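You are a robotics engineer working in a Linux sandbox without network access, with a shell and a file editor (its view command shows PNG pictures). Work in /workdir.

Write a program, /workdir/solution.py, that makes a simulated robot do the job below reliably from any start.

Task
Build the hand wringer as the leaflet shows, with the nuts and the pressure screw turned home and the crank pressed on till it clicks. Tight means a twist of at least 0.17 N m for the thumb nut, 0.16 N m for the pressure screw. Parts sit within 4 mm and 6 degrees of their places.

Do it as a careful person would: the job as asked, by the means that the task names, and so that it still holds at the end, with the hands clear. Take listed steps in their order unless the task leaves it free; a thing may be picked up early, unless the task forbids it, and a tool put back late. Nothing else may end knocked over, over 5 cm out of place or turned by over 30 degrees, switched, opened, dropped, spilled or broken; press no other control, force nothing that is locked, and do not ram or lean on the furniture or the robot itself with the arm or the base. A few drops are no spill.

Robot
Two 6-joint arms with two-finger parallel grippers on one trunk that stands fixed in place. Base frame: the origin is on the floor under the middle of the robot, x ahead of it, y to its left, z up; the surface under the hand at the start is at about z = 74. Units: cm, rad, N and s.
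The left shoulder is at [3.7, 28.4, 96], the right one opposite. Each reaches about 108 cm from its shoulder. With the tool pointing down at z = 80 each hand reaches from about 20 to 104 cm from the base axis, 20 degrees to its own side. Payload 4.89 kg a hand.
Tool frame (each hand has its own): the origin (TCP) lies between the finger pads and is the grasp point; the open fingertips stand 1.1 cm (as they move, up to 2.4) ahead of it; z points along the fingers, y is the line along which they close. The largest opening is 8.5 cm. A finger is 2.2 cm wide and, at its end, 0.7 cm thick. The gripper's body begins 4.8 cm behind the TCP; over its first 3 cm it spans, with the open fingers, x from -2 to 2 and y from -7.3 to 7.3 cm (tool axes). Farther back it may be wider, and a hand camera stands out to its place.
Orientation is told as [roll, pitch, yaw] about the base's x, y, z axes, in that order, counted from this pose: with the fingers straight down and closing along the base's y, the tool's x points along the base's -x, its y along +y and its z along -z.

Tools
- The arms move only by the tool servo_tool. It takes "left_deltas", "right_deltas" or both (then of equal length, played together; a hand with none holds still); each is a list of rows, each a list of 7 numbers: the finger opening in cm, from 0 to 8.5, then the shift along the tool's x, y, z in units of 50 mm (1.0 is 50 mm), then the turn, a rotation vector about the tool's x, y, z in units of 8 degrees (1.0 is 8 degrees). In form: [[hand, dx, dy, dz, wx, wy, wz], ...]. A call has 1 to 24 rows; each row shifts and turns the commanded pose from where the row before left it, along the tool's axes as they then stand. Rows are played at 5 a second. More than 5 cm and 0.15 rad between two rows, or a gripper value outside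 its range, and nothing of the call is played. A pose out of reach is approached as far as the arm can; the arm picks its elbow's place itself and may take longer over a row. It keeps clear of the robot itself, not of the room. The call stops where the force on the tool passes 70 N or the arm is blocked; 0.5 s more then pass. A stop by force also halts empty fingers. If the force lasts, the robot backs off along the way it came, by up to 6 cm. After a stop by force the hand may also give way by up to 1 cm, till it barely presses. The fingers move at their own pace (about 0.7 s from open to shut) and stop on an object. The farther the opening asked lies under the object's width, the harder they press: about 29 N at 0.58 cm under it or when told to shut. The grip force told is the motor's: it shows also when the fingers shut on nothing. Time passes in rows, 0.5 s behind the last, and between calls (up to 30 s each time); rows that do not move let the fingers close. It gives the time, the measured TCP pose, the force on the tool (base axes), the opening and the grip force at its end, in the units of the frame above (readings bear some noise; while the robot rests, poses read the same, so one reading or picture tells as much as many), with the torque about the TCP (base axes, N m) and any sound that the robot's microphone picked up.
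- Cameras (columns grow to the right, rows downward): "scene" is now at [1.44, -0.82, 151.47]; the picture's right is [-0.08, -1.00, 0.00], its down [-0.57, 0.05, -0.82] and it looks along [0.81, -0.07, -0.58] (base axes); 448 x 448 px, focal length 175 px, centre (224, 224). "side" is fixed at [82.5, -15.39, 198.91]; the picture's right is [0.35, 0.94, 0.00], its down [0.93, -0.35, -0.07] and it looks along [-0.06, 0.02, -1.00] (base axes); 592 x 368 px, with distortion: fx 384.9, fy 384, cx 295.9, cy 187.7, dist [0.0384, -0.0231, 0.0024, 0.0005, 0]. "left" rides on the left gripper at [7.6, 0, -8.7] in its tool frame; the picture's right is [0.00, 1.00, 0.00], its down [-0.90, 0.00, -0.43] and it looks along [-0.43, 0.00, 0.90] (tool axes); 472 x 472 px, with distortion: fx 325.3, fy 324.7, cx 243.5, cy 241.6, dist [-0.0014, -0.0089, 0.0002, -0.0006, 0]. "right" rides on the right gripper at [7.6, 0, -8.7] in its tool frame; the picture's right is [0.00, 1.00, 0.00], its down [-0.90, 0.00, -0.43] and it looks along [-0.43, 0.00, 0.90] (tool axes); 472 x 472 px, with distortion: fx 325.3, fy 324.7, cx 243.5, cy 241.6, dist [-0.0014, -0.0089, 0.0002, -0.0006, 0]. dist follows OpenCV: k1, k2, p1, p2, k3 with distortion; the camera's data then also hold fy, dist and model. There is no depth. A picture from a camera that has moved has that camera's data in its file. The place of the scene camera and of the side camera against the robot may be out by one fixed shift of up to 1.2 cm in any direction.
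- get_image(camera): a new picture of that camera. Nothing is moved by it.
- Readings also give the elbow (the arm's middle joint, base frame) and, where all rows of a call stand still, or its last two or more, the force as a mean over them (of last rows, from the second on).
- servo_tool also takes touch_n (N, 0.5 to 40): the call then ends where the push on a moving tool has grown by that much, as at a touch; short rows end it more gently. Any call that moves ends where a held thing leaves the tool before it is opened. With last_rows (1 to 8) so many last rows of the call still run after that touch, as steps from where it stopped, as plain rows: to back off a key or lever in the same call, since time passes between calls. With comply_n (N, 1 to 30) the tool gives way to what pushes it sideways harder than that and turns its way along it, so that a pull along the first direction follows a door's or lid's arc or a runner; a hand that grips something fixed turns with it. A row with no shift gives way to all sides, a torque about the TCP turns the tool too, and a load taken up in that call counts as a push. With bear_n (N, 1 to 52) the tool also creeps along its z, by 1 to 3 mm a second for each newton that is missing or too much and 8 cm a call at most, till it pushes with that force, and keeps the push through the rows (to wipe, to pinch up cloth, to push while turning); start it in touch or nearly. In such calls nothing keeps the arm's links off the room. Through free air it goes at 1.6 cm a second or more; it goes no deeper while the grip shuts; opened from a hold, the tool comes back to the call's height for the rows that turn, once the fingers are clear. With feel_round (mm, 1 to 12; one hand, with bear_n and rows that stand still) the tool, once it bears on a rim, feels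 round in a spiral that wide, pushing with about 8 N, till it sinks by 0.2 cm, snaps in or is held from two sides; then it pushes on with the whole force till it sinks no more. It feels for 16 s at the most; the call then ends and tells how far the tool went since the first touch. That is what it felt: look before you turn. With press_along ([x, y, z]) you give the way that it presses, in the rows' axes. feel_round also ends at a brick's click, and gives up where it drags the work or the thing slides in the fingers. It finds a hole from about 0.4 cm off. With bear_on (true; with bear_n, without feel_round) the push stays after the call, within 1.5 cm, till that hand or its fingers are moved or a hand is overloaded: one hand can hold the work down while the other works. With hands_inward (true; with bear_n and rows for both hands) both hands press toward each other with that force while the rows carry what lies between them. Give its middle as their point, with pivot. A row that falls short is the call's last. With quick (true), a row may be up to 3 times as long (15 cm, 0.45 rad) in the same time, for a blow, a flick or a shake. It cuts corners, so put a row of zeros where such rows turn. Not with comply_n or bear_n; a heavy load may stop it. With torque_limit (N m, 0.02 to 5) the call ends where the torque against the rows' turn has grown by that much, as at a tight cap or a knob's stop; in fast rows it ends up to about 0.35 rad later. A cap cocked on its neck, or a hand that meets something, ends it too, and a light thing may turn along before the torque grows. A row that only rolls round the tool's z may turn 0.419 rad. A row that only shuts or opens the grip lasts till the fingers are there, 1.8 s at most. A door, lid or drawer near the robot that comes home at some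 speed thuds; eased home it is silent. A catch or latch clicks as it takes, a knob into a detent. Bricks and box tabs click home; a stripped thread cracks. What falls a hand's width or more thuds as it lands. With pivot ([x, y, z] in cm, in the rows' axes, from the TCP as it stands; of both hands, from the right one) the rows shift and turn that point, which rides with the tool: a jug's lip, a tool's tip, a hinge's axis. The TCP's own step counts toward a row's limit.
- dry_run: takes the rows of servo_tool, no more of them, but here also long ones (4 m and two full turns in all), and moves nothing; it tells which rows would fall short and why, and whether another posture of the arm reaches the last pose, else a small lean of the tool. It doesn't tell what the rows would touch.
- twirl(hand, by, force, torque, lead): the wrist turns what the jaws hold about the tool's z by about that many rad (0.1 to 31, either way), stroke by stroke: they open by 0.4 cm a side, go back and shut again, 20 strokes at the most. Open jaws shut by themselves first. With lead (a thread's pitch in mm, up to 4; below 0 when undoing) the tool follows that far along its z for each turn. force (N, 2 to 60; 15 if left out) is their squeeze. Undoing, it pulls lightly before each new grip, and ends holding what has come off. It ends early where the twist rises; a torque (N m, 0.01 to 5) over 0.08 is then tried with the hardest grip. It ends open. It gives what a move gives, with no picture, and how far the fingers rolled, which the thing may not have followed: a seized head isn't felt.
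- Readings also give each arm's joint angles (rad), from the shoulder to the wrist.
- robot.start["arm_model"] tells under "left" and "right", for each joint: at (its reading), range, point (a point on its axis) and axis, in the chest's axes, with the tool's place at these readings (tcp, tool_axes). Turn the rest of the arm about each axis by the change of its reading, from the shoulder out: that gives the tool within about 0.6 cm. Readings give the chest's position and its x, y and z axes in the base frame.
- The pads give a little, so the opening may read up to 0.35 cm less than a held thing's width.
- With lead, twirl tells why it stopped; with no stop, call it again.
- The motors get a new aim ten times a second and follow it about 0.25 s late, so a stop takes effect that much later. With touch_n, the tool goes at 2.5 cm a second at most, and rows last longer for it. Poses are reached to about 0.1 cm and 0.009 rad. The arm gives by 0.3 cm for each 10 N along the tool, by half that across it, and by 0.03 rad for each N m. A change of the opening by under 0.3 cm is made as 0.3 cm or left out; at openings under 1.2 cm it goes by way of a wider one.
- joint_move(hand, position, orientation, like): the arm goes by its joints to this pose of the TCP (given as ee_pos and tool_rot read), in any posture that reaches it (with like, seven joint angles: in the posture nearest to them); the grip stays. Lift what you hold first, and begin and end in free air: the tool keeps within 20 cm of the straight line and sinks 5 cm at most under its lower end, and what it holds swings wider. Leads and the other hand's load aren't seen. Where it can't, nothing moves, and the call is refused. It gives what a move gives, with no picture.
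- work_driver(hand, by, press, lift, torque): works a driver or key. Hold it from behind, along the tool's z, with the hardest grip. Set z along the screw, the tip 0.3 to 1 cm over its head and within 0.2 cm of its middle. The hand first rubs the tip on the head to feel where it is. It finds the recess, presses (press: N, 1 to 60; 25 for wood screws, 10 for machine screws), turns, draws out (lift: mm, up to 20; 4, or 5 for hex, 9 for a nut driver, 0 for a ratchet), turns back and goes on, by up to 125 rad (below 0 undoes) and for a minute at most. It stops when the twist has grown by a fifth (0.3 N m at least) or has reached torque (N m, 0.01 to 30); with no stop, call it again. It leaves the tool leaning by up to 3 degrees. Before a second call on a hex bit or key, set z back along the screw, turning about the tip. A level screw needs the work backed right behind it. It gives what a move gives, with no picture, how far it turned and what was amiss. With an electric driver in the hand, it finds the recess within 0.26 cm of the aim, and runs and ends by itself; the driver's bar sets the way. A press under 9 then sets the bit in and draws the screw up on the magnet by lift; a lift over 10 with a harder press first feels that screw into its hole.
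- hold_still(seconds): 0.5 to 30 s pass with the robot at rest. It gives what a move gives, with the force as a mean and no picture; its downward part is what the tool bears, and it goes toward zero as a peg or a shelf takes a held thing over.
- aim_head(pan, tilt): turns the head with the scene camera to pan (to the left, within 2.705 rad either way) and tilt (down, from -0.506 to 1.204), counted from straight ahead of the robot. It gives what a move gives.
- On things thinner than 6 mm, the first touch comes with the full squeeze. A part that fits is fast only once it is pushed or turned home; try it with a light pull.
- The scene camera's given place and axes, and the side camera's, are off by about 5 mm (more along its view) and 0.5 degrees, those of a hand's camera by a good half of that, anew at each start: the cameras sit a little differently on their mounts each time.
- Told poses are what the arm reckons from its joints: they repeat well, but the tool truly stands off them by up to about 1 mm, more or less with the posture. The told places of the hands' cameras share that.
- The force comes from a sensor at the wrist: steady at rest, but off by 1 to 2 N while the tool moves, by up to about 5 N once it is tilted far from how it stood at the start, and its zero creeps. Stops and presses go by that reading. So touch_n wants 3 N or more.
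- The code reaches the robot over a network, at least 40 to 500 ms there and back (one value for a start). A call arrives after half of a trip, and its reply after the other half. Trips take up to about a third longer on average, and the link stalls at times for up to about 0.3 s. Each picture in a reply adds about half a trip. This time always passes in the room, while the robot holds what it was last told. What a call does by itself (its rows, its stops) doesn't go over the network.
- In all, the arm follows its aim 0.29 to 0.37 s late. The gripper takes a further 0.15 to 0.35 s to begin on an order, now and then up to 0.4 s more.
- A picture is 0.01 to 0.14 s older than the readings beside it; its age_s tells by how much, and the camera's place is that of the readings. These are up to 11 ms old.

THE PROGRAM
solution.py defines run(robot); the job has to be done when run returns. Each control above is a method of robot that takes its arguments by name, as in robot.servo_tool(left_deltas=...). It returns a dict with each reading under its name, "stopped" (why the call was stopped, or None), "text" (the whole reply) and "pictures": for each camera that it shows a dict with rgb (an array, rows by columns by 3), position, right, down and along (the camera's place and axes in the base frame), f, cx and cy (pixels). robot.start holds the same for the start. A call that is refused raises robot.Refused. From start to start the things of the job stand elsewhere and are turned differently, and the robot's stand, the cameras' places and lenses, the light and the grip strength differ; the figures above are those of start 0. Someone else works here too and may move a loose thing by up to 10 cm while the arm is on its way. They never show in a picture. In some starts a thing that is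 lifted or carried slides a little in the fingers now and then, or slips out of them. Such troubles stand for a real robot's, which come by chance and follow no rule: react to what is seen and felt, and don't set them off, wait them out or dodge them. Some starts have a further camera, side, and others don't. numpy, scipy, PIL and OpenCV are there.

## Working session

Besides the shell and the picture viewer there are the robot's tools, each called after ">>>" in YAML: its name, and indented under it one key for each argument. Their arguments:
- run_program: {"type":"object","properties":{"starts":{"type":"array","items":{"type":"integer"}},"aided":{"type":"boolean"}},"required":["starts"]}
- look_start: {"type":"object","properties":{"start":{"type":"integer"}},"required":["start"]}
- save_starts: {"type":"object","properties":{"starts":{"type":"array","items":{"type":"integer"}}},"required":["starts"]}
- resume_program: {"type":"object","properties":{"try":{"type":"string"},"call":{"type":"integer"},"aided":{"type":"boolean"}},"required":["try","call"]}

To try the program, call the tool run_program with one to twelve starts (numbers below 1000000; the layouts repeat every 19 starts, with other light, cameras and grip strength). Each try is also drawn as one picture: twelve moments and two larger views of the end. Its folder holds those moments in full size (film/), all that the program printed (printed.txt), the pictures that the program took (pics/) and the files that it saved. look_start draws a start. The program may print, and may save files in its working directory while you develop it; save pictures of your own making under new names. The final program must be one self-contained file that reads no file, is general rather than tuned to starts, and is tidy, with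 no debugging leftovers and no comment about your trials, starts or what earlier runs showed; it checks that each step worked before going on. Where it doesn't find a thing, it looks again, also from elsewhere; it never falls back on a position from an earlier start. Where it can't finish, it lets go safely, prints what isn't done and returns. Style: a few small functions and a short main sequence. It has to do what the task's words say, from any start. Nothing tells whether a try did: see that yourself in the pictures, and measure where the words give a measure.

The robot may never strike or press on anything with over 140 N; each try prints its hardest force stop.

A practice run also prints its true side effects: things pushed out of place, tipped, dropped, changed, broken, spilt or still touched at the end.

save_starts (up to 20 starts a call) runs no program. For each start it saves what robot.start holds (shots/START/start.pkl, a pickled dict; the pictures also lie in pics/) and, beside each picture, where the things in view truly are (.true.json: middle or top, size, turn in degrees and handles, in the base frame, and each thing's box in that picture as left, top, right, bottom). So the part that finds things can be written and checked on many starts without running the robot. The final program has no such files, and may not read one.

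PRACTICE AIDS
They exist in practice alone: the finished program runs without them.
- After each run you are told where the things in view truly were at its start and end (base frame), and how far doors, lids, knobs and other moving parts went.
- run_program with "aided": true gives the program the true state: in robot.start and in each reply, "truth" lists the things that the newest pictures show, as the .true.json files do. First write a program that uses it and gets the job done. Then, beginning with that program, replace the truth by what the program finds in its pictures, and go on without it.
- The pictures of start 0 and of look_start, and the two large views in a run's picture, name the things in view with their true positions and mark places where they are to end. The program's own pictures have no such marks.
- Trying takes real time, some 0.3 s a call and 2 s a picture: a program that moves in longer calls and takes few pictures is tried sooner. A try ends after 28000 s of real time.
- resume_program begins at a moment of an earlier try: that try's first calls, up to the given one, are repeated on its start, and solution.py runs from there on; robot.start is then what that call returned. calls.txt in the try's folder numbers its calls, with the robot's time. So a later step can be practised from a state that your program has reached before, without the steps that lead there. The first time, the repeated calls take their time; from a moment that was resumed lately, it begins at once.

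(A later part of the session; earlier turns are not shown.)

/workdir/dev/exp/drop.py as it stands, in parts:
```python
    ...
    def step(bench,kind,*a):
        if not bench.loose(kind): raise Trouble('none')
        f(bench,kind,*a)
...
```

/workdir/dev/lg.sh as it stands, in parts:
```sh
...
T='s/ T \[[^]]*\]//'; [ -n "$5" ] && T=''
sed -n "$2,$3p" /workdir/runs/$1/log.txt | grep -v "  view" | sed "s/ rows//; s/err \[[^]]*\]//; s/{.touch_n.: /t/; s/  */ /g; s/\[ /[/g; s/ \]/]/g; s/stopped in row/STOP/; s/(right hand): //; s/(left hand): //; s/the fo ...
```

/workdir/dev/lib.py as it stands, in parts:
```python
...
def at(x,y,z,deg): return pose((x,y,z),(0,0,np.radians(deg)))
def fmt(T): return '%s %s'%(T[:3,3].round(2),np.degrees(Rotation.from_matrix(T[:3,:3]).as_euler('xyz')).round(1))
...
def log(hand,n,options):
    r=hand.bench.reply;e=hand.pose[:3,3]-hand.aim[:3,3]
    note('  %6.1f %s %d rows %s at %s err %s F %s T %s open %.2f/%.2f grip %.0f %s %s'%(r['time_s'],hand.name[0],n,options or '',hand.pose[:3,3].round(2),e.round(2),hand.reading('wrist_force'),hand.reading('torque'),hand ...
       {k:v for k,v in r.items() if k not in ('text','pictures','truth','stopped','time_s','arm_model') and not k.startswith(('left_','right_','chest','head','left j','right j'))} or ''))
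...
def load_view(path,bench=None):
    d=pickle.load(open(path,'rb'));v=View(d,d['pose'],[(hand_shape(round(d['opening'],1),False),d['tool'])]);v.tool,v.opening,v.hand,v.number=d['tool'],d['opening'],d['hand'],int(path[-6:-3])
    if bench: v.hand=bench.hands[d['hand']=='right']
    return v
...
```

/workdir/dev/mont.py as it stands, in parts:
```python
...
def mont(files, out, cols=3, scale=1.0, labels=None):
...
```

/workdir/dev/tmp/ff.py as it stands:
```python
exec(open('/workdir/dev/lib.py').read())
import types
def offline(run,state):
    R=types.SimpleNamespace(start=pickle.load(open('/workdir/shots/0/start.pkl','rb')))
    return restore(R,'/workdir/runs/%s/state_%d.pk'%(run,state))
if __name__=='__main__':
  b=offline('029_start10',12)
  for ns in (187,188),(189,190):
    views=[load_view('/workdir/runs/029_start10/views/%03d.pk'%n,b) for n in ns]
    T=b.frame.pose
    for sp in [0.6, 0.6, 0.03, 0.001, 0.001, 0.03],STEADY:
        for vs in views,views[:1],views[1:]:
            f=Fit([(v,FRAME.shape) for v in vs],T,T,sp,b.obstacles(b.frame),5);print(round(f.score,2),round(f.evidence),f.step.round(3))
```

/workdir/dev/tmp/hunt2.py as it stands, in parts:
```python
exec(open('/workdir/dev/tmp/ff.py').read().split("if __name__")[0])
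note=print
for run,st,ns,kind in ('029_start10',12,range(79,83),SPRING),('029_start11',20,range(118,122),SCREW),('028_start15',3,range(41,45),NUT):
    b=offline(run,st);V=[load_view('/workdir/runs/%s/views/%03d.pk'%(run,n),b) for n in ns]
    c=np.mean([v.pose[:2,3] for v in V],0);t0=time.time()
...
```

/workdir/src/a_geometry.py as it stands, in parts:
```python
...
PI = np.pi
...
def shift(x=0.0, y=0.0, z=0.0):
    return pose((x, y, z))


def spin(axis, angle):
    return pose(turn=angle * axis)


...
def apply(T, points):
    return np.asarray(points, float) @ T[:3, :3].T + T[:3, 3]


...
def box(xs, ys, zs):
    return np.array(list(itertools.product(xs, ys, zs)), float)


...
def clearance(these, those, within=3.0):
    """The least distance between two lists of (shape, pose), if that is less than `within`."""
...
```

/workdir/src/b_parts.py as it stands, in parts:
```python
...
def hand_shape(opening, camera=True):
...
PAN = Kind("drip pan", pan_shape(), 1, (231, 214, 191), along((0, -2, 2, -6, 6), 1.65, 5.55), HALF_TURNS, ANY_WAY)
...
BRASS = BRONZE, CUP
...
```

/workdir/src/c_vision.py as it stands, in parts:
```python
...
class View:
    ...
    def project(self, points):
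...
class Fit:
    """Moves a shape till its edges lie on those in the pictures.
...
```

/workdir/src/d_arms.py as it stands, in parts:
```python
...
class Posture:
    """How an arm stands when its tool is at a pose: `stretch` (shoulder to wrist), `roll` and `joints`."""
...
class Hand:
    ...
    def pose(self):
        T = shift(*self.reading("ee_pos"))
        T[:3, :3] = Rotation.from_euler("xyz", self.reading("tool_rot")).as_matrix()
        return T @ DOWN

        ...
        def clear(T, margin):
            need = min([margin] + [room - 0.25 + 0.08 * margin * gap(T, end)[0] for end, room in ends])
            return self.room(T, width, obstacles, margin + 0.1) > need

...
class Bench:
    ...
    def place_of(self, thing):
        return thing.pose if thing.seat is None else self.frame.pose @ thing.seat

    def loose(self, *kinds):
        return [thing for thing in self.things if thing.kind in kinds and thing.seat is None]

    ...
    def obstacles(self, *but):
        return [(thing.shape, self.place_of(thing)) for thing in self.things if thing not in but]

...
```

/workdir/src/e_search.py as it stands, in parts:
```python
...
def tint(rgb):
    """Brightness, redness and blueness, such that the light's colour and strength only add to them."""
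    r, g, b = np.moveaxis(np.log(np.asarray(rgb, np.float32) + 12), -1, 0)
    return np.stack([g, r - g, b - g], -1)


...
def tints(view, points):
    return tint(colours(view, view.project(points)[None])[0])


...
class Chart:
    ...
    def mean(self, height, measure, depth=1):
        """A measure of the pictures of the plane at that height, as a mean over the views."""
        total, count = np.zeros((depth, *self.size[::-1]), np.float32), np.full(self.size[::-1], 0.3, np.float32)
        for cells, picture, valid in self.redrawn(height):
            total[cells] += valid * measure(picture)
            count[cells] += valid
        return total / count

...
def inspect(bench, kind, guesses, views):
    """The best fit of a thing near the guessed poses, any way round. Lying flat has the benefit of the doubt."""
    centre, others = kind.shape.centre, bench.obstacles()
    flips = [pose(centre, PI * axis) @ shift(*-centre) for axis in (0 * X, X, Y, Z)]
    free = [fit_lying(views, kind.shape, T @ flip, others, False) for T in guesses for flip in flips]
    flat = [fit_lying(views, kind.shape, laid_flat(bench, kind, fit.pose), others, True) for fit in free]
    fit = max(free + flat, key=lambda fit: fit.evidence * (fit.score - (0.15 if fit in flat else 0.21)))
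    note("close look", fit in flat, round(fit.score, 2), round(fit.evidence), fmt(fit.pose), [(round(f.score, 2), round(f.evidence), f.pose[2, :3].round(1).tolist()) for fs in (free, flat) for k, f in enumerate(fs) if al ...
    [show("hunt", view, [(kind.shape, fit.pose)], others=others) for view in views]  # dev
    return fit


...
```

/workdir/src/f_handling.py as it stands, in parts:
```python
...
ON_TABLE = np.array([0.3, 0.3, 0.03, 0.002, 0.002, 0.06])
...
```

View /tmp/m.png

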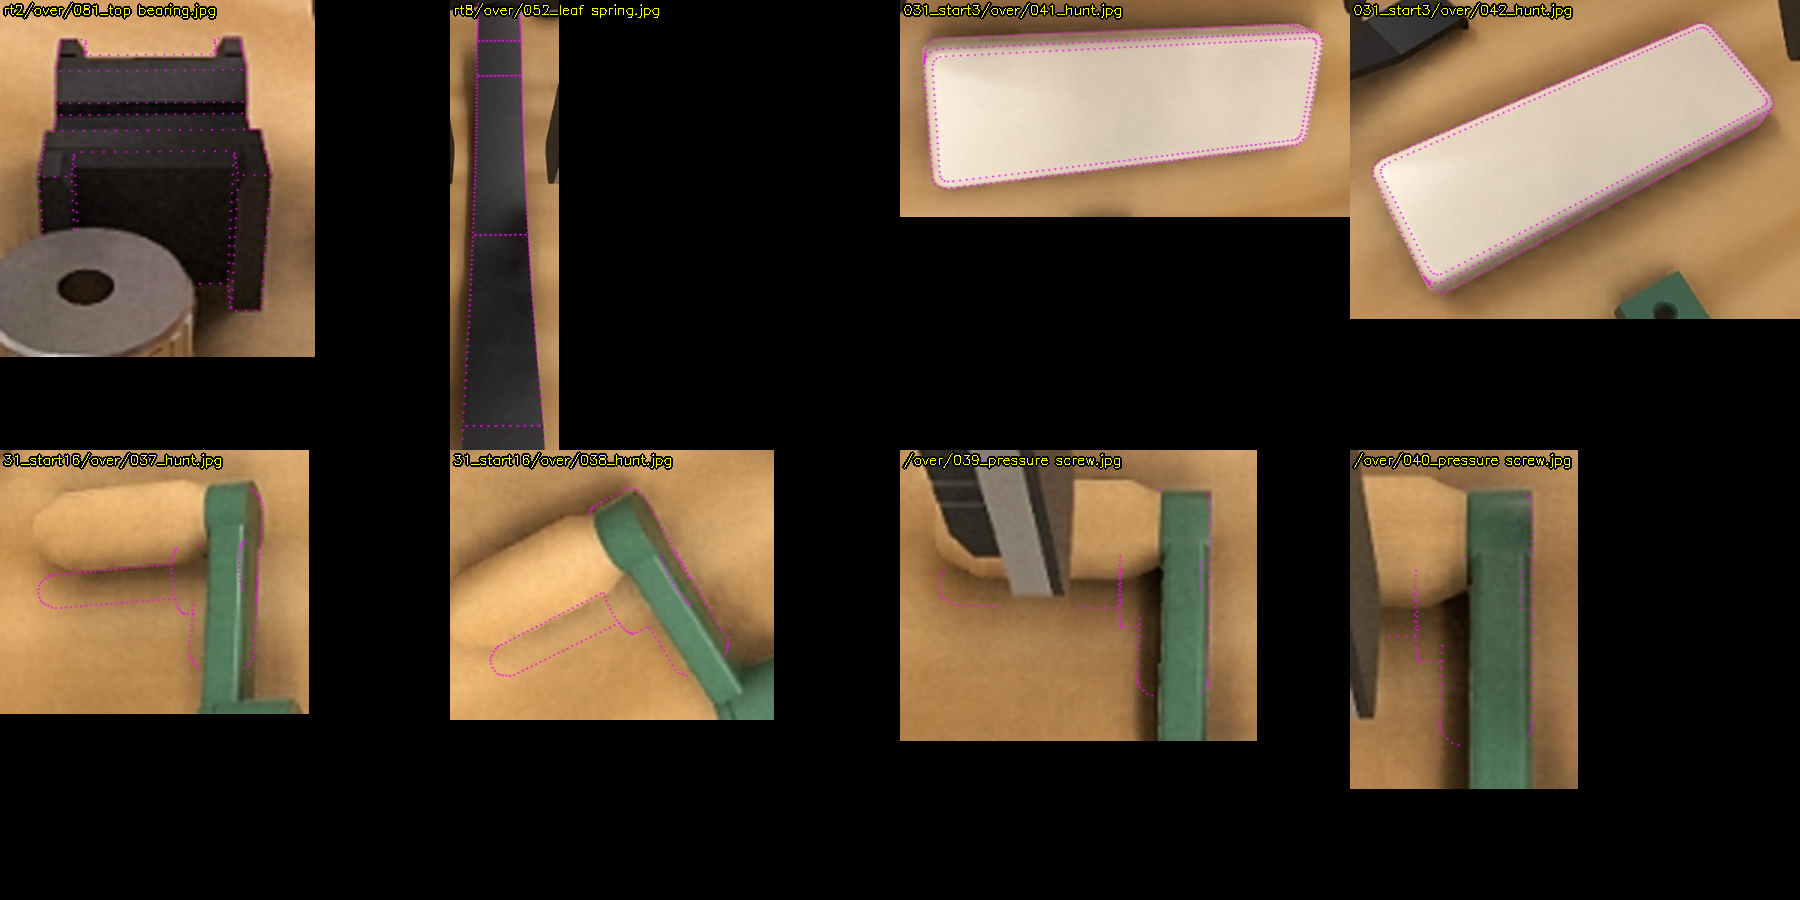

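View /tmp/v.png

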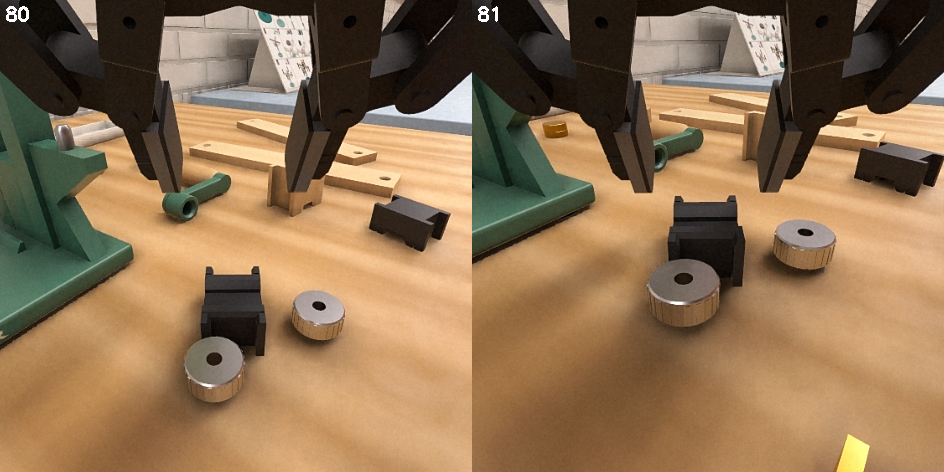

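```bash
cd /workdir && grep -h '^close look' runs/031_start3/log.txt runs/031_start9/log.txt | sed -e 's/np.float64//g' -e 's/  */ /g' | grep -E ' 42[79] ' | cut -c1-330; grep -E '^(search|guesses|found)' runs/031_start2/log.txt | tail -12 | sed -e 's/np.float64//g' -e 's/  */ /g' | cut -c1-130; grep -E '^found thumb' runs/031_start2/log.txt
cat > dev/tmp/like.py <<'E'
exec(open('/workdir/dev/tmp/ff.py').read().split("if __name__")[0])
import re
K={k.name:k for k in globals().values() if isinstance(k,Kind)}
for s in sys.argv[1:]:
    run='031_start'+s;b=offline(run,2);vs=[];L=open('/workdir/runs/%s/log.txt'%run).read().splitlines()
    for i,l in enumerate(L):
        if l.startswith('  view'): vs.append(int(l.split()[1]))
        if l.startswith('guesses'): kind=K[l[8:l.index(' [')]]
        if l.startswith('close look'):
            w=l.split();p,e=[np.array(x.split(),float) for x in re.findall(r'\[([^\]]*)\]',l)[:2]]
            T=pose(p,Rotation.from_euler('xyz',e,degrees=True).as_rotvec());views=[load_view('/workdir/runs/%s/views/%03d.pk'%(run,n),b) for n in vs[-2:]]
            inner=apply(T,kind.shape.inner);seen=[tints(v,inner[v.clear(inner)]) for v in views if v.clear(inner).any()]
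            if not seen or float(w[3])<.27: continue
            tol=np.array((1.0, 0.25, 0.55) if kind in BRASS else (0.5, 0.13, 0.3))
            off=np.median([x.mean(0) for x in seen],0)-tint(kind.colour)
            print(s,kind.name.split()[-1][:6],w[3],w[4],p[:2].round(),'ok' if L[i+1].startswith('found') else '--',off.round(2),round(float(np.exp(-.5*np.sum((off/tol)**2))),2))
E
python3 dev/tmp/like.py 0 1 2 3 4 5 6 7 8 9 16 17 2>&1 | sed 's/  */ /g' | paste - -
```

```text
close look True 0.48 429 [87.11 29.01 73.76] [-0. -0. 0.2] [((0.49), 429, [0.0, -0.0, 1.0]), ((0.58), 274, [-0.0, 0.1, -1.0]), ((0.49), 275, [0.0, 0.0, -1.0]), ((0.48), 429, [0.0, -0.0, 1.0])]
close look False 0.46 427 [ 54.95 -26.31 73.64] [ 0. 0. -179.9] [((0.46), 427, [-0.0, 0.0, 1.0]), ((0.57), 274, [0.0, 0.1, -1.0]), ((0.46), 427, [-0.0, 0.0, 1.0]), ((0.57), 274, [0.0, 0.1, -1.0]), ((0.47), 275, [0.0, 0.0, -1.0]), ((0.33), 431, [0.0, 0.0, 1.0])]
search [ 55. -41.] gone: []
guesses top bearing [((0.57), '[ 55.63 -31.7 76.08] [-179.6 -0.6 35.3]'), ((0.35), '[ 59.29 -46.88 77.8 ] [179.8 0.3 -13.1]'), ((0
found top bearing [ 55.64 -31.7 76.13] [ 180. 0. -144.6]
search [ 56. -32.] gone: []
guesses top bearing [((0.59), '[ 55.65 -31.7 76.09] [-179.8 -0.4 35.4]'), ((0.34), '[ 59.34 -46.85 78.02] [171.2 5.6 -12.9]'), ((0
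found top bearing [ 55.65 -31.7 76.11] [ 180. 0. -144.6]
search [ 56. -32.] gone: []
guesses top bearing [((0.6), '[ 55.66 -31.69 76.12] [-179.9 -0.3 35.3]'), ((0.34), '[ 59.34 -46.83 78.04] [171.9 5.7 -13.2]'), ((0
found top bearing [ 55.66 -31.73 76.11] [ 180. 0. -144.6]
search [75. 35.] gone: []
guesses middle bearing [((0.52), '[64.26 29.45 75.99] [ 87.8 0.9 -153.4]'), ((0.42), '[56.61 21.75 76.13] [ 27.1 73.6 -157.1]'), (
found middle bearing [62.48 32.78 76.12] [90. -0. 27.9]
found thumb nut [ 52.03 -34.01  73.97] [-0.   0.   0.8]
found thumb nut [ 54.3  -28.44  73.98] [ -0.   -0.  -95.5]
found thumb nut [ 53.85 -10.18  73.99] [-0.  -0.   0.1]
found thumb nut [ 58.39 -16.28  73.99] [-0.   0.  -0.1]
0 nut 0.4 89 [ 64. -63.] ok [-0.36 0.05 -0.04] 0.72	0 bearin 0.52 181 [ 69. -69.] ok [-0.31 0.01 0.01] 0.82
0 cup 0.64 51 [ 70. -11.] ok [-0.42 0.12 -0.24] 0.74	1 cup 0.43 51 [ 83. -36.] ok [-0.37 0.15 -0.27] 0.69
1 cup 0.59 51 [ 83. -36.] ok [-0.4 0.15 -0.29] 0.67	1 bearin 0.39 206 [48. 8.] ok [-0.09 0.01 0.01] 0.98
1 crank 0.46 174 [ 86. -16.] ok [-0.15 0.04 -0.05] 0.91	1 crank 0.43 156 [ 87. -22.] ok [ 0.01 0.03 -0.03] 0.96
1 nut 0.54 57 [52. -3.] -- [-0.16 0.04 -0.05] 0.9	1 nut 0.41 59 [ 44. -36.] -- [-0.08 0.16 -0.27] 0.32
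1 nut 0.35 78 [56. 3.] ok [-0.23 0.03 -0.04] 0.87	2 spring 0.64 500 [59. 27.] ok [-0.11 -0.02 0.03] 0.96
2 bearin 0.5 123 [ 47. -24.] ok [-0.2 0.08 -0.17] 0.88	2 bearin 0.54 191 [ 56. -32.] ok [-0.43 0.02 -0. ] 0.69
2 bearin 0.53 191 [ 56. -32.] ok [-0.43 0.02 -0.01] 0.68	2 bearin 0.53 190 [ 56. -32.] ok [-0.53 0.02 -0. ] 0.56
2 bearin 0.54 208 [62. 33.] ok [ 0.01 -0.02 -0. ] 0.99	3 pan 0.48 429 [87. 29.] ok [0.08 0.02 0. ] 0.97
3 bridge 0.58 529 [74. 19.] ok [-0.09 -0.02 0.02] 0.97	3 bearin 0.57 183 [56. 24.] ok [-0.32 0.09 -0.17] 0.85
3 nut 0.5 49 [ 60. -10.] -- [-0.47 0.08 -0.05] 0.53	3 nut 0.51 48 [ 67. -20.] -- [-0.47 0.06 -0.06] 0.56
3 crank 0.52 178 [ 65. -30.] ok [-0.15 -0.01 -0.02] 0.95	3 crank 0.53 156 [ 62. -34.] ok [-0.09 0.05 -0. ] 0.92
4 screw 0.57 103 [ 74. -40.] ok [-0.12 -0.02 0.03] 0.95	4 screw 0.61 104 [ 74. -41.] ok [ 0.02 -0.01 0.03] 0.99
4 nut 0.42 87 [ 65. -37.] ok [-0.4 0.04 -0.04] 0.69	4 board 0.27 284 [74. 5.] -- [-0.64 0.08 -0.05] 0.37
4 board 0.46 279 [92. -1.] ok [-0.36 0.07 -0.09] 0.64	4 bearin 0.51 180 [ 67. -34.] ok [-0.02 0.01 0.01] 1.0
4 bearin 0.44 120 [65. -7.] -- [ 0.53 0.16 -0.28] 0.18	4 bearin 0.43 126 [65. -7.] -- [ 0.55 0.15 -0.27] 0.18
4 bearin 0.64 116 [ 67. -23.] ok [-0.18 0.01 -0. ] 0.93	4 spring 0.58 495 [67. 25.] ok [-0.04 -0.01 0.02] 0.99
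5 bridge 0.57 506 [67. 44.] ok [-0.1 -0.05 0. ] 0.9	5 pan 0.73 431 [ 58. -40.] ok [-0.07 0.02 0.02] 0.98
5 bearin 0.57 180 [69. 32.] ok [-0.23 0.08 -0.23] 0.85	5 cup 0.36 22 [ 58. -30.] ok [ 0.11 -0.04 0.45] 0.7
5 cup 0.29 59 [ 79. -43.] ok [-0.4 0.08 -0.06] 0.87	5 cup 0.35 25 [ 58. -30.] -- [ 0.04 -0.01 0.45] 0.71
5 cup 0.29 48 [ 66. -55.] ok [ 0.26 -0.05 0.47] 0.66	5 nut 0.66 60 [64. 32.] ok [-0.16 -0.04 0.03] 0.91
5 roller 0.57 301 [78. 28.] ok [-0.08 0.03 -0.01] 0.96	6 nut 0.39 90 [46. 37.] ok [-0.51 0.04 -0.03] 0.57
6 nut 0.39 90 [46. 29.] ok [-0.49 0.06 -0.05] 0.56	6 bearin 0.56 180 [ 45. -38.] ok [-0.28 0.02 -0.01] 0.85
6 cup 0.55 60 [52. 39.] ok [-0.48 0.14 -0.33] 0.63	7 cup 0.65 51 [49. -3.] ok [-0.45 0.13 -0.29] 0.68
7 cup 0.64 50 [49. -3.] ok [-0.39 0.13 -0.29] 0.7	7 bearin 0.39 183 [51. 8.] ok [-0.09 0.02 -0.01] 0.97
7 crank 0.37 174 [ 84. -23.] ok [-0.09 0.03 -0.05] 0.94	7 nut 0.55 62 [61. 35.] ok [-0.48 0.04 -0.11] 0.57
8 spring 0.58 504 [61. 39.] ok [-0.09 -0.02 0.01] 0.97	8 spring 0.47 478 [78. 8.] ok [-0.34 -0. -0.01] 0.79
8 spring 0.47 479 [78. 8.] ok [-0.33 -0. -0. ] 0.81	8 spring 0.48 480 [78. 8.] ok [-0.38 0.01 -0.02] 0.74
8 bearin 0.41 118 [48. 28.] ok [-0.11 0.07 -0.22] 0.88	8 bearin 0.49 182 [55. 33.] ok [-0.31 0.11 -0.26] 0.77
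8 bearin 0.53 130 [45. -7.] ok [-0.28 0.01 0. ] 0.85	8 bearin 0.55 143 [ 71. -40.] ok [-0.41 0.02 -0.01] 0.7
8 bearin 0.56 210 [63. 40.] ok [-0.04 0.03 -0.02] 0.97	9 bearin 0.49 213 [59. -8.] ok [-0.25 0.04 -0.01] 0.85
9 pan 0.46 427 [ 55. -26.] ok [0.08 0.01 0.02] 0.98	9 bridge 0.44 481 [ 89. -25.] ok [-0.15 -0.08 -0.01] 0.78
9 bearin 0.44 182 [77. 39.] ok [-0.27 0.07 -0.16] 0.89	9 crank 0.43 187 [ 68. -24.] ok [-0.1 0. -0. ] 0.98
9 crank 0.42 157 [ 72. -21.] ok [-0.05 0.04 -0.01] 0.94	16 screw 0.34 83 [ 78. -36.] ok [ 0.41 -0.16 -0.2 ] 0.28
16 screw 0.36 84 [ 78. -36.] ok [ 0.33 -0.16 -0.2 ] 0.31	16 screw 0.33 84 [ 78. -36.] ok [ 0.43 -0.16 -0.2 ] 0.26
16 nut 0.55 59 [ 60. -22.] -- [-0.3 0.01 0. ] 0.84	16 nut 0.52 56 [ 68. -26.] ok [-0.34 0.02 -0.03] 0.78
16 board 0.77 349 [ 54. -22.] ok [-0.1 0.02 -0.02] 0.96	16 bearin 0.55 209 [ 62. -24.] ok [-0.06 0.02 -0.01] 0.98
16 bearin 0.63 139 [100. -55.] ok [-0.3 0.03 -0.03] 0.81	16 spring 0.51 465 [54. 13.] ok [-0.4 0.05 -0.05] 0.67
16 spring 0.52 464 [54. 13.] ok [-0.31 0.05 -0.05] 0.76	16 spring 0.51 469 [54. 13.] ok [-0.4 0.05 -0.05] 0.67
17 bridge 0.59 553 [55. 26.] ok [-0.03 -0.05 0. ] 0.94	17 pan 0.29 412 [ 73. -40.] -- [-0.08 0.14 -0.21] 0.43
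17 pan 0.36 313 [ 68. -42.] -- [-0.12 0.16 -0.24] 0.31	17 pan 0.32 329 [ 71. -43.] ok [-0.17 0.17 -0.25] 0.29
17 bearin 0.6 183 [57. 42.] ok [-0.05 0.05 -0.19] 0.92	17 cup 0.63 51 [68. -7.] ok [-0.25 0.09 -0.25] 0.81
17 nut 0.58 57 [62. 11.] -- [-0.29 0.03 -0.03] 0.81	17 nut 0.27 43 [ 56. -11.] ok [-0.71 0.26 -0.35] 0.03
17 nut 0.61 58 [69. 7.] -- [-0.29 0.04 -0.02] 0.81	17 nut 0.28 58 [67. -2.] ok [-0.34 0.2 -0.32] 0.13
17 nut 0.27 84 [62. 11.] ok [-0.22 0.04 -0.03] 0.87	17 nut 0.46 53 [60. 6.] -- [-0.33 0.04 -0.02] 0.77
17 roller 0.63 287 [77. 25.] ok [-0.03 -0. 0. ] 1.0	
```

```bash
cd /workdir && grep -n -B12 -E '^found drip pan \[ 57' runs/031_start5/log.txt | grep ' view' | cut -c1-30; grep -n -B12 -E '^found drip pan \[ 54.9' runs/031_start9/log.txt | grep ' view' | cut -c1-30; python3 - <<'E'
exec(open('/workdir/dev/tmp/ff.py').read().split("if __name__")[0])
ims=[]
def cut(run,n,T):
    v=load_view('/workdir/runs/%s/views/%03d.pk'%(run,n));uv=v.project(apply(T,PAN.shape.corners));lo,hi=np.maximum(uv.min(0)-8,0).astype(int),(uv.max(0)+8).astype(int)
    im=cv2.rotate(cv2.resize(v.rgb[lo[1]:hi[1],lo[0]:hi[0],::-1],None,fx=3,fy=3,interpolation=cv2.INTER_CUBIC),cv2.ROTATE_180);f='/tmp/p%d.png'%len(ims);cv2.imwrite(f,im);ims.append(f)
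import re
def views_before(run,pat):
    L=open('/workdir/runs/%s/log.txt'%run).read().splitlines();i=[k for k,l in enumerate(L) if l.startswith(pat)][-1]
    return [int(l.split()[1]) for l in L[:i] if l.startswith('  view')][-2:]
for n in views_before('031_start5','found drip pan [ 57'): cut('031_start5',n,at(57.9,-40.3,74.4,5))
for n in (41,42): cut('031_start3',n,at(87.1,29,74,0))
mont(ims,'/tmp/m.png',2,1.0)
E
```

```text
195-  view 46 right tool-vs-re
197-  view 47 right tool-vs-re
199-  view 48 right tool-vs-re
203-  view 49 right tool-vs-re
205-  view 50 right tool-vs-re
171-  view 41 left tool-vs-rea
174-  view 42 right tool-vs-re
179-  view 43 right tool-vs-re
181-  view 44 right tool-vs-re
```

View /tmp/m.png

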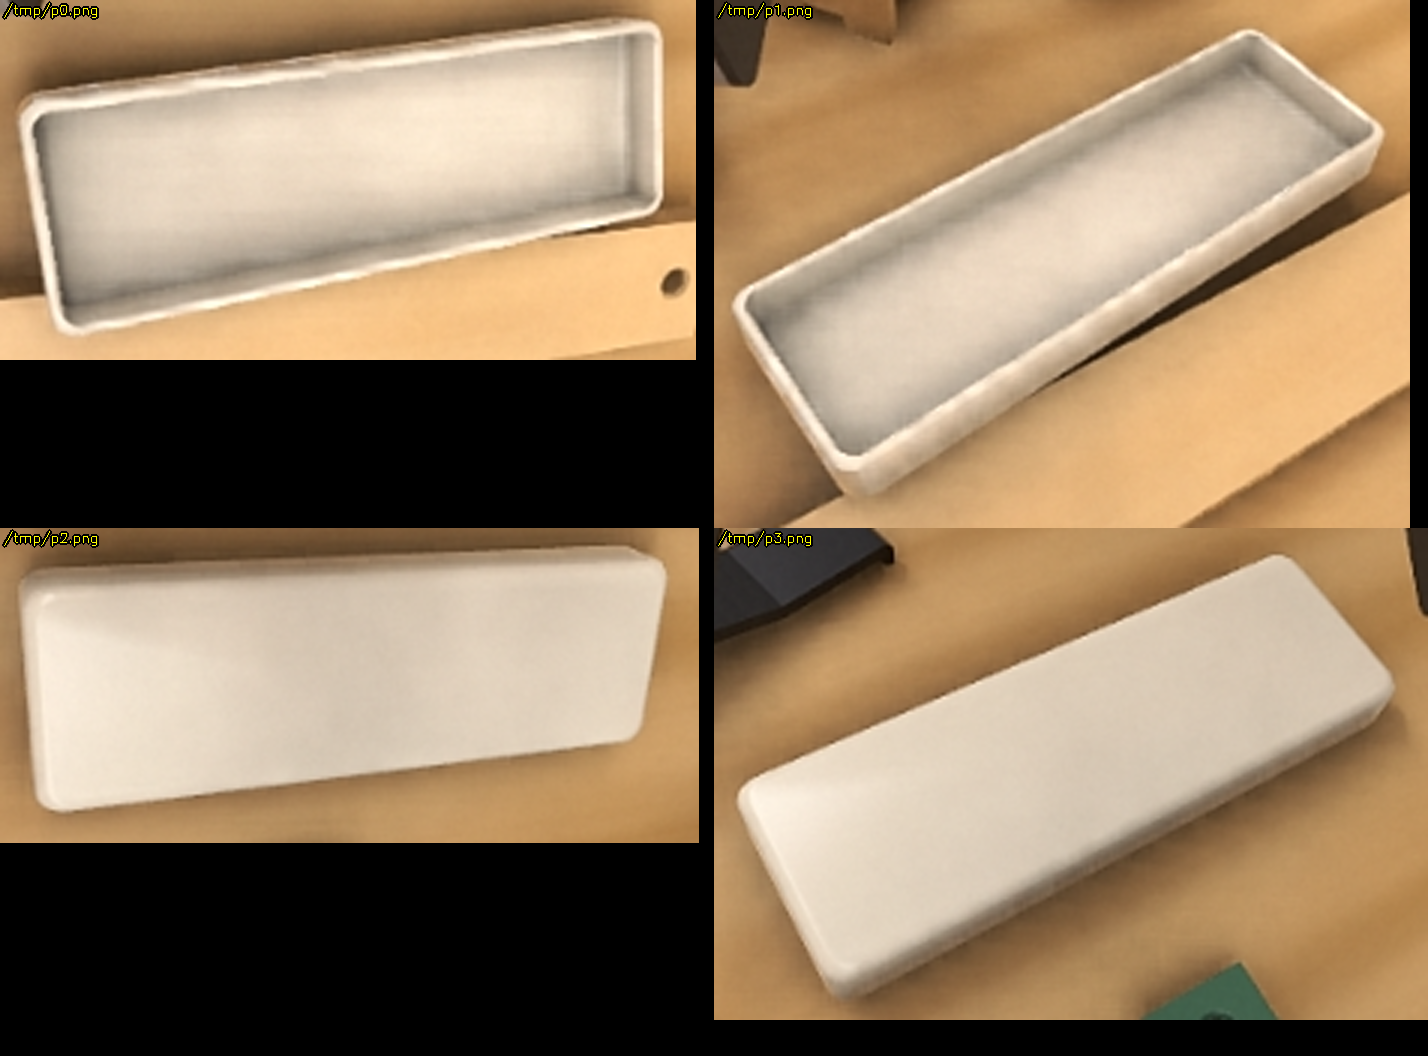

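```bash
cd /workdir && cat > dev/tmp/t.py <<'E'
exec(open('/workdir/dev/tmp/ff.py').read().split("if __name__")[0])
b=offline('031_start2',12);v=load_view('/workdir/runs/031_start2/views/081.pk',b)
T=v.tool.copy();T[:3,3]=(55.2,-30.94,77.16)
for t in b.things:
    c=clearance([(hand_shape(4.3),T)],[(t.shape,b.place_of(t))])
    if c<2: print(t.kind.name,fmt(t.pose),round(c,2),Fit([(v,t.shape)],t.pose,shift(*t.pose[:3,3]),ON_TABLE,b.obstacles(t)).step.round(2))
print(apply(T,hand_shape(4.3).corners)[:,2].min(),Posture(-1,T).joints.round(0)[[0,2,4,7]])
def hollow(views,T):
    z=1.8*(T[2,2]>0)
    return [[round(float(np.median(tints(view, apply(T, box(np.arange(-6, 7), ys, (z,))))[:, 0])),2) for ys in ((-2.2,),(2.2,),(0,))] for view in views]
for run,ns,T in ('031_start5',(49,50),pose((57.89,-40.39,74.47),Rotation.from_euler('xyz',(9.6,-.7,-175),degrees=True).as_rotvec())),('031_start3',(41,42),at(87.11,29.01,73.76,.2)),('031_start3',(41,42),at(87.1,29.1,75.8,0)@spin(X,PI)),('031_start9',(43,44),at(54.95,-26.31,73.64,0)):
    b=offline(run,2);print(run,hollow([load_view('/workdir/runs/%s/views/%03d.pk'%(run,n),b) for n in ns],T))
for s in 0,1,2,4,6,7,8,16,17:
    run='031_start%d'%s;b=offline(run,2);T=b.loose(PAN)[0].pose
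    vs=[v for v in (load_view('/workdir/runs/%s/views/%03d.pk'%(run,n),b) for n in range(7,31)) if v.clear(apply(T,PAN.shape.corners),b.obstacles(b.loose(PAN)[0])).all()]
    print(s,[round(h[2]-(h[0]+h[1])/2,2) for h in hollow(vs,T)])
E
python3 dev/tmp/t.py; grep -B5 -m1 'leaf spring slipped' runs/031_start8/log.txt | cut -c1-200
```

```text
thumb nut [ 52.03 -34.01  73.97] [-0.   0.   0.8] 0.22 [-0.03  0.04 -0.01  0.    0.    0.01]
thumb nut [ 54.3  -28.44  73.98] [ -0.   -0.  -95.5] 1.03 [ 0.07 -0.   -0.02  0.    0.    0.01]
bronze bearing [ 52.28 -17.79  73.98] [ -0.   -0.  -20.3] 1.72 [0. 0. 0. 0. 0. 0.]
bronze bearing [ 46.81 -24.    74.  ] [  0.   0. 180.] 1.7 [ 0.04  0.05 -0.    0.    0.   -0.  ]
top bearing [ 55.64 -31.7   76.13] [ 180.     0.  -144.6] 0.59 [ 0.05  0.    0.04  0.    0.   -0.  ]
74.6871565409856 [[ 47. -20.  97.]
 [ 38. -22.  94.]
 [ 40. -35.  94.]
 [ 33. -36. 117.]]
031_start5 [[5.35, 5.15, 5.47], [5.21, 5.28, 5.45]]
031_start3 [[5.52, 5.5, 5.52], [5.49, 5.51, 5.5]]
031_start3 [[5.5, 5.53, 5.53], [5.52, 5.49, 5.5]]
031_start9 [[5.53, 5.5, 5.52], [5.46, 5.5, 5.48]]
0 [0.19, 0.24, 0.25]
1 [0.18, 0.26, 0.23]
2 [0.38, 0.07, 0.37]
4 [0.19, 0.25, 0.23]
6 [0.16, 0.26, 0.22, 0.26]
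7 [0.16, 0.24]
8 [0.21, 0.2]
16 [0.14, 0.16, 0.23, 0.22, 0.21]
17 [0.15, 0.24, 0.22, 0.33]
  view 68 left tool-vs-reading [ 0.003  0.089 -0.012] [-0.0032 -0.0012 -0.0003]
sight leaf spring [-0.014 -0.034  0.011  0.    -0.     0.   ] 0.53 229 [78.25  7.92 77.24] [ 1.80e+02  1.00e-01 -8.99e+01] ends 0.17 86
   789.9 l 7 rows {'touch_n': 6} at [78.27 11.37 76.86] err [0.02 0.05 0.02] F [ 0.1 -0.8  0.4] T [0.1  0.02 0.01] open 4.03/4.00 grip 0  
   791.8 l 3 rows  at [78.27 11.37 76.86] err [0.02 0.05 0.02] F [ 0.5 -0.2  0.3] T [0.03 0.07 0.01] open 2.60/1.60 grip 35  
   793.5 l 4 rows  at [78.25 11.37 80.86] err [0. 0. 0.] F [-0.2 -0.3 -0.1] T [ 0.04 -0.01 -0.01] open 1.64/1.60 grip 0 stopped in row 4 (left hand): the held thing left the tool; the commanded p {'st
TROUBLE the leaf spring slipped out of the fingers 793.5
```

```bash
cd /workdir; wc -l src/*.py; ls; ls dev dev/exp dev/tmp
```

```text
   178 src/a_geometry.py
   198 src/b_parts.py
   182 src/c_vision.py
   292 src/d_arms.py
   369 src/e_search.py
   376 src/f_handling.py
    98 src/g_frame.py
   259 src/h_steps.py
    56 src/i_main.py
  2008 total
dev
pics
runs
shots
solution.py
src
start0
dev:
__pycache__
bot.py
build.py
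cam.py
chk.py
exp
geom_models.py
geomfit.py
lg.sh
lib.py
mock.py
mont.py
par.sh
rect.py
sub.py
t1.py
t2.py
t3.py
t4.py
t5.py
t6.py
t7.py
t8.py
tmp

dev/exp:
common.py
drop.py
dry.py
probe_hand.py
wheel.py

dev/tmp:
a.jpg
a.png
b.png
c.png
c1.py
c10.py
c2.py
c3.py
c4.py
c5.py
c6.py
c7.py
c8.py
c9.py
d1.py
d2.py
d3.py
d4.py
dry.py
dry2.py
e1.py
ends.py
fail_14.pk
fail_14.png
fail_5.pk
fail_5.png
ff.py
frame.pk
ho.py
ho2.py
hunt.py
hunt2.py
lay_0.pk
lay_1.pk
lay_10.pk
lay_11.pk
lay_12.pk
lay_13.pk
lay_14.pk
lay_15.pk
lay_16.pk
lay_17.pk
lay_18.pk
lay_2.pk
lay_3.pk
lay_4.pk
lay_5.pk
lay_6.pk
lay_7.pk
lay_8.pk
lay_9.pk
layout_023_start0.pk
layout_023_start16.pk
layout_023_start18.pk
layout_023_start2.pk
layout_023_start6.pk
layout_023_start8.pk
left.pk
like.py
m.png
mock.txt
o.png
o1
o2
r5.py
right.pk
scr.py
scr2.py
scr3.py
selfhit.py
slips.py
sv.py
t.py
```

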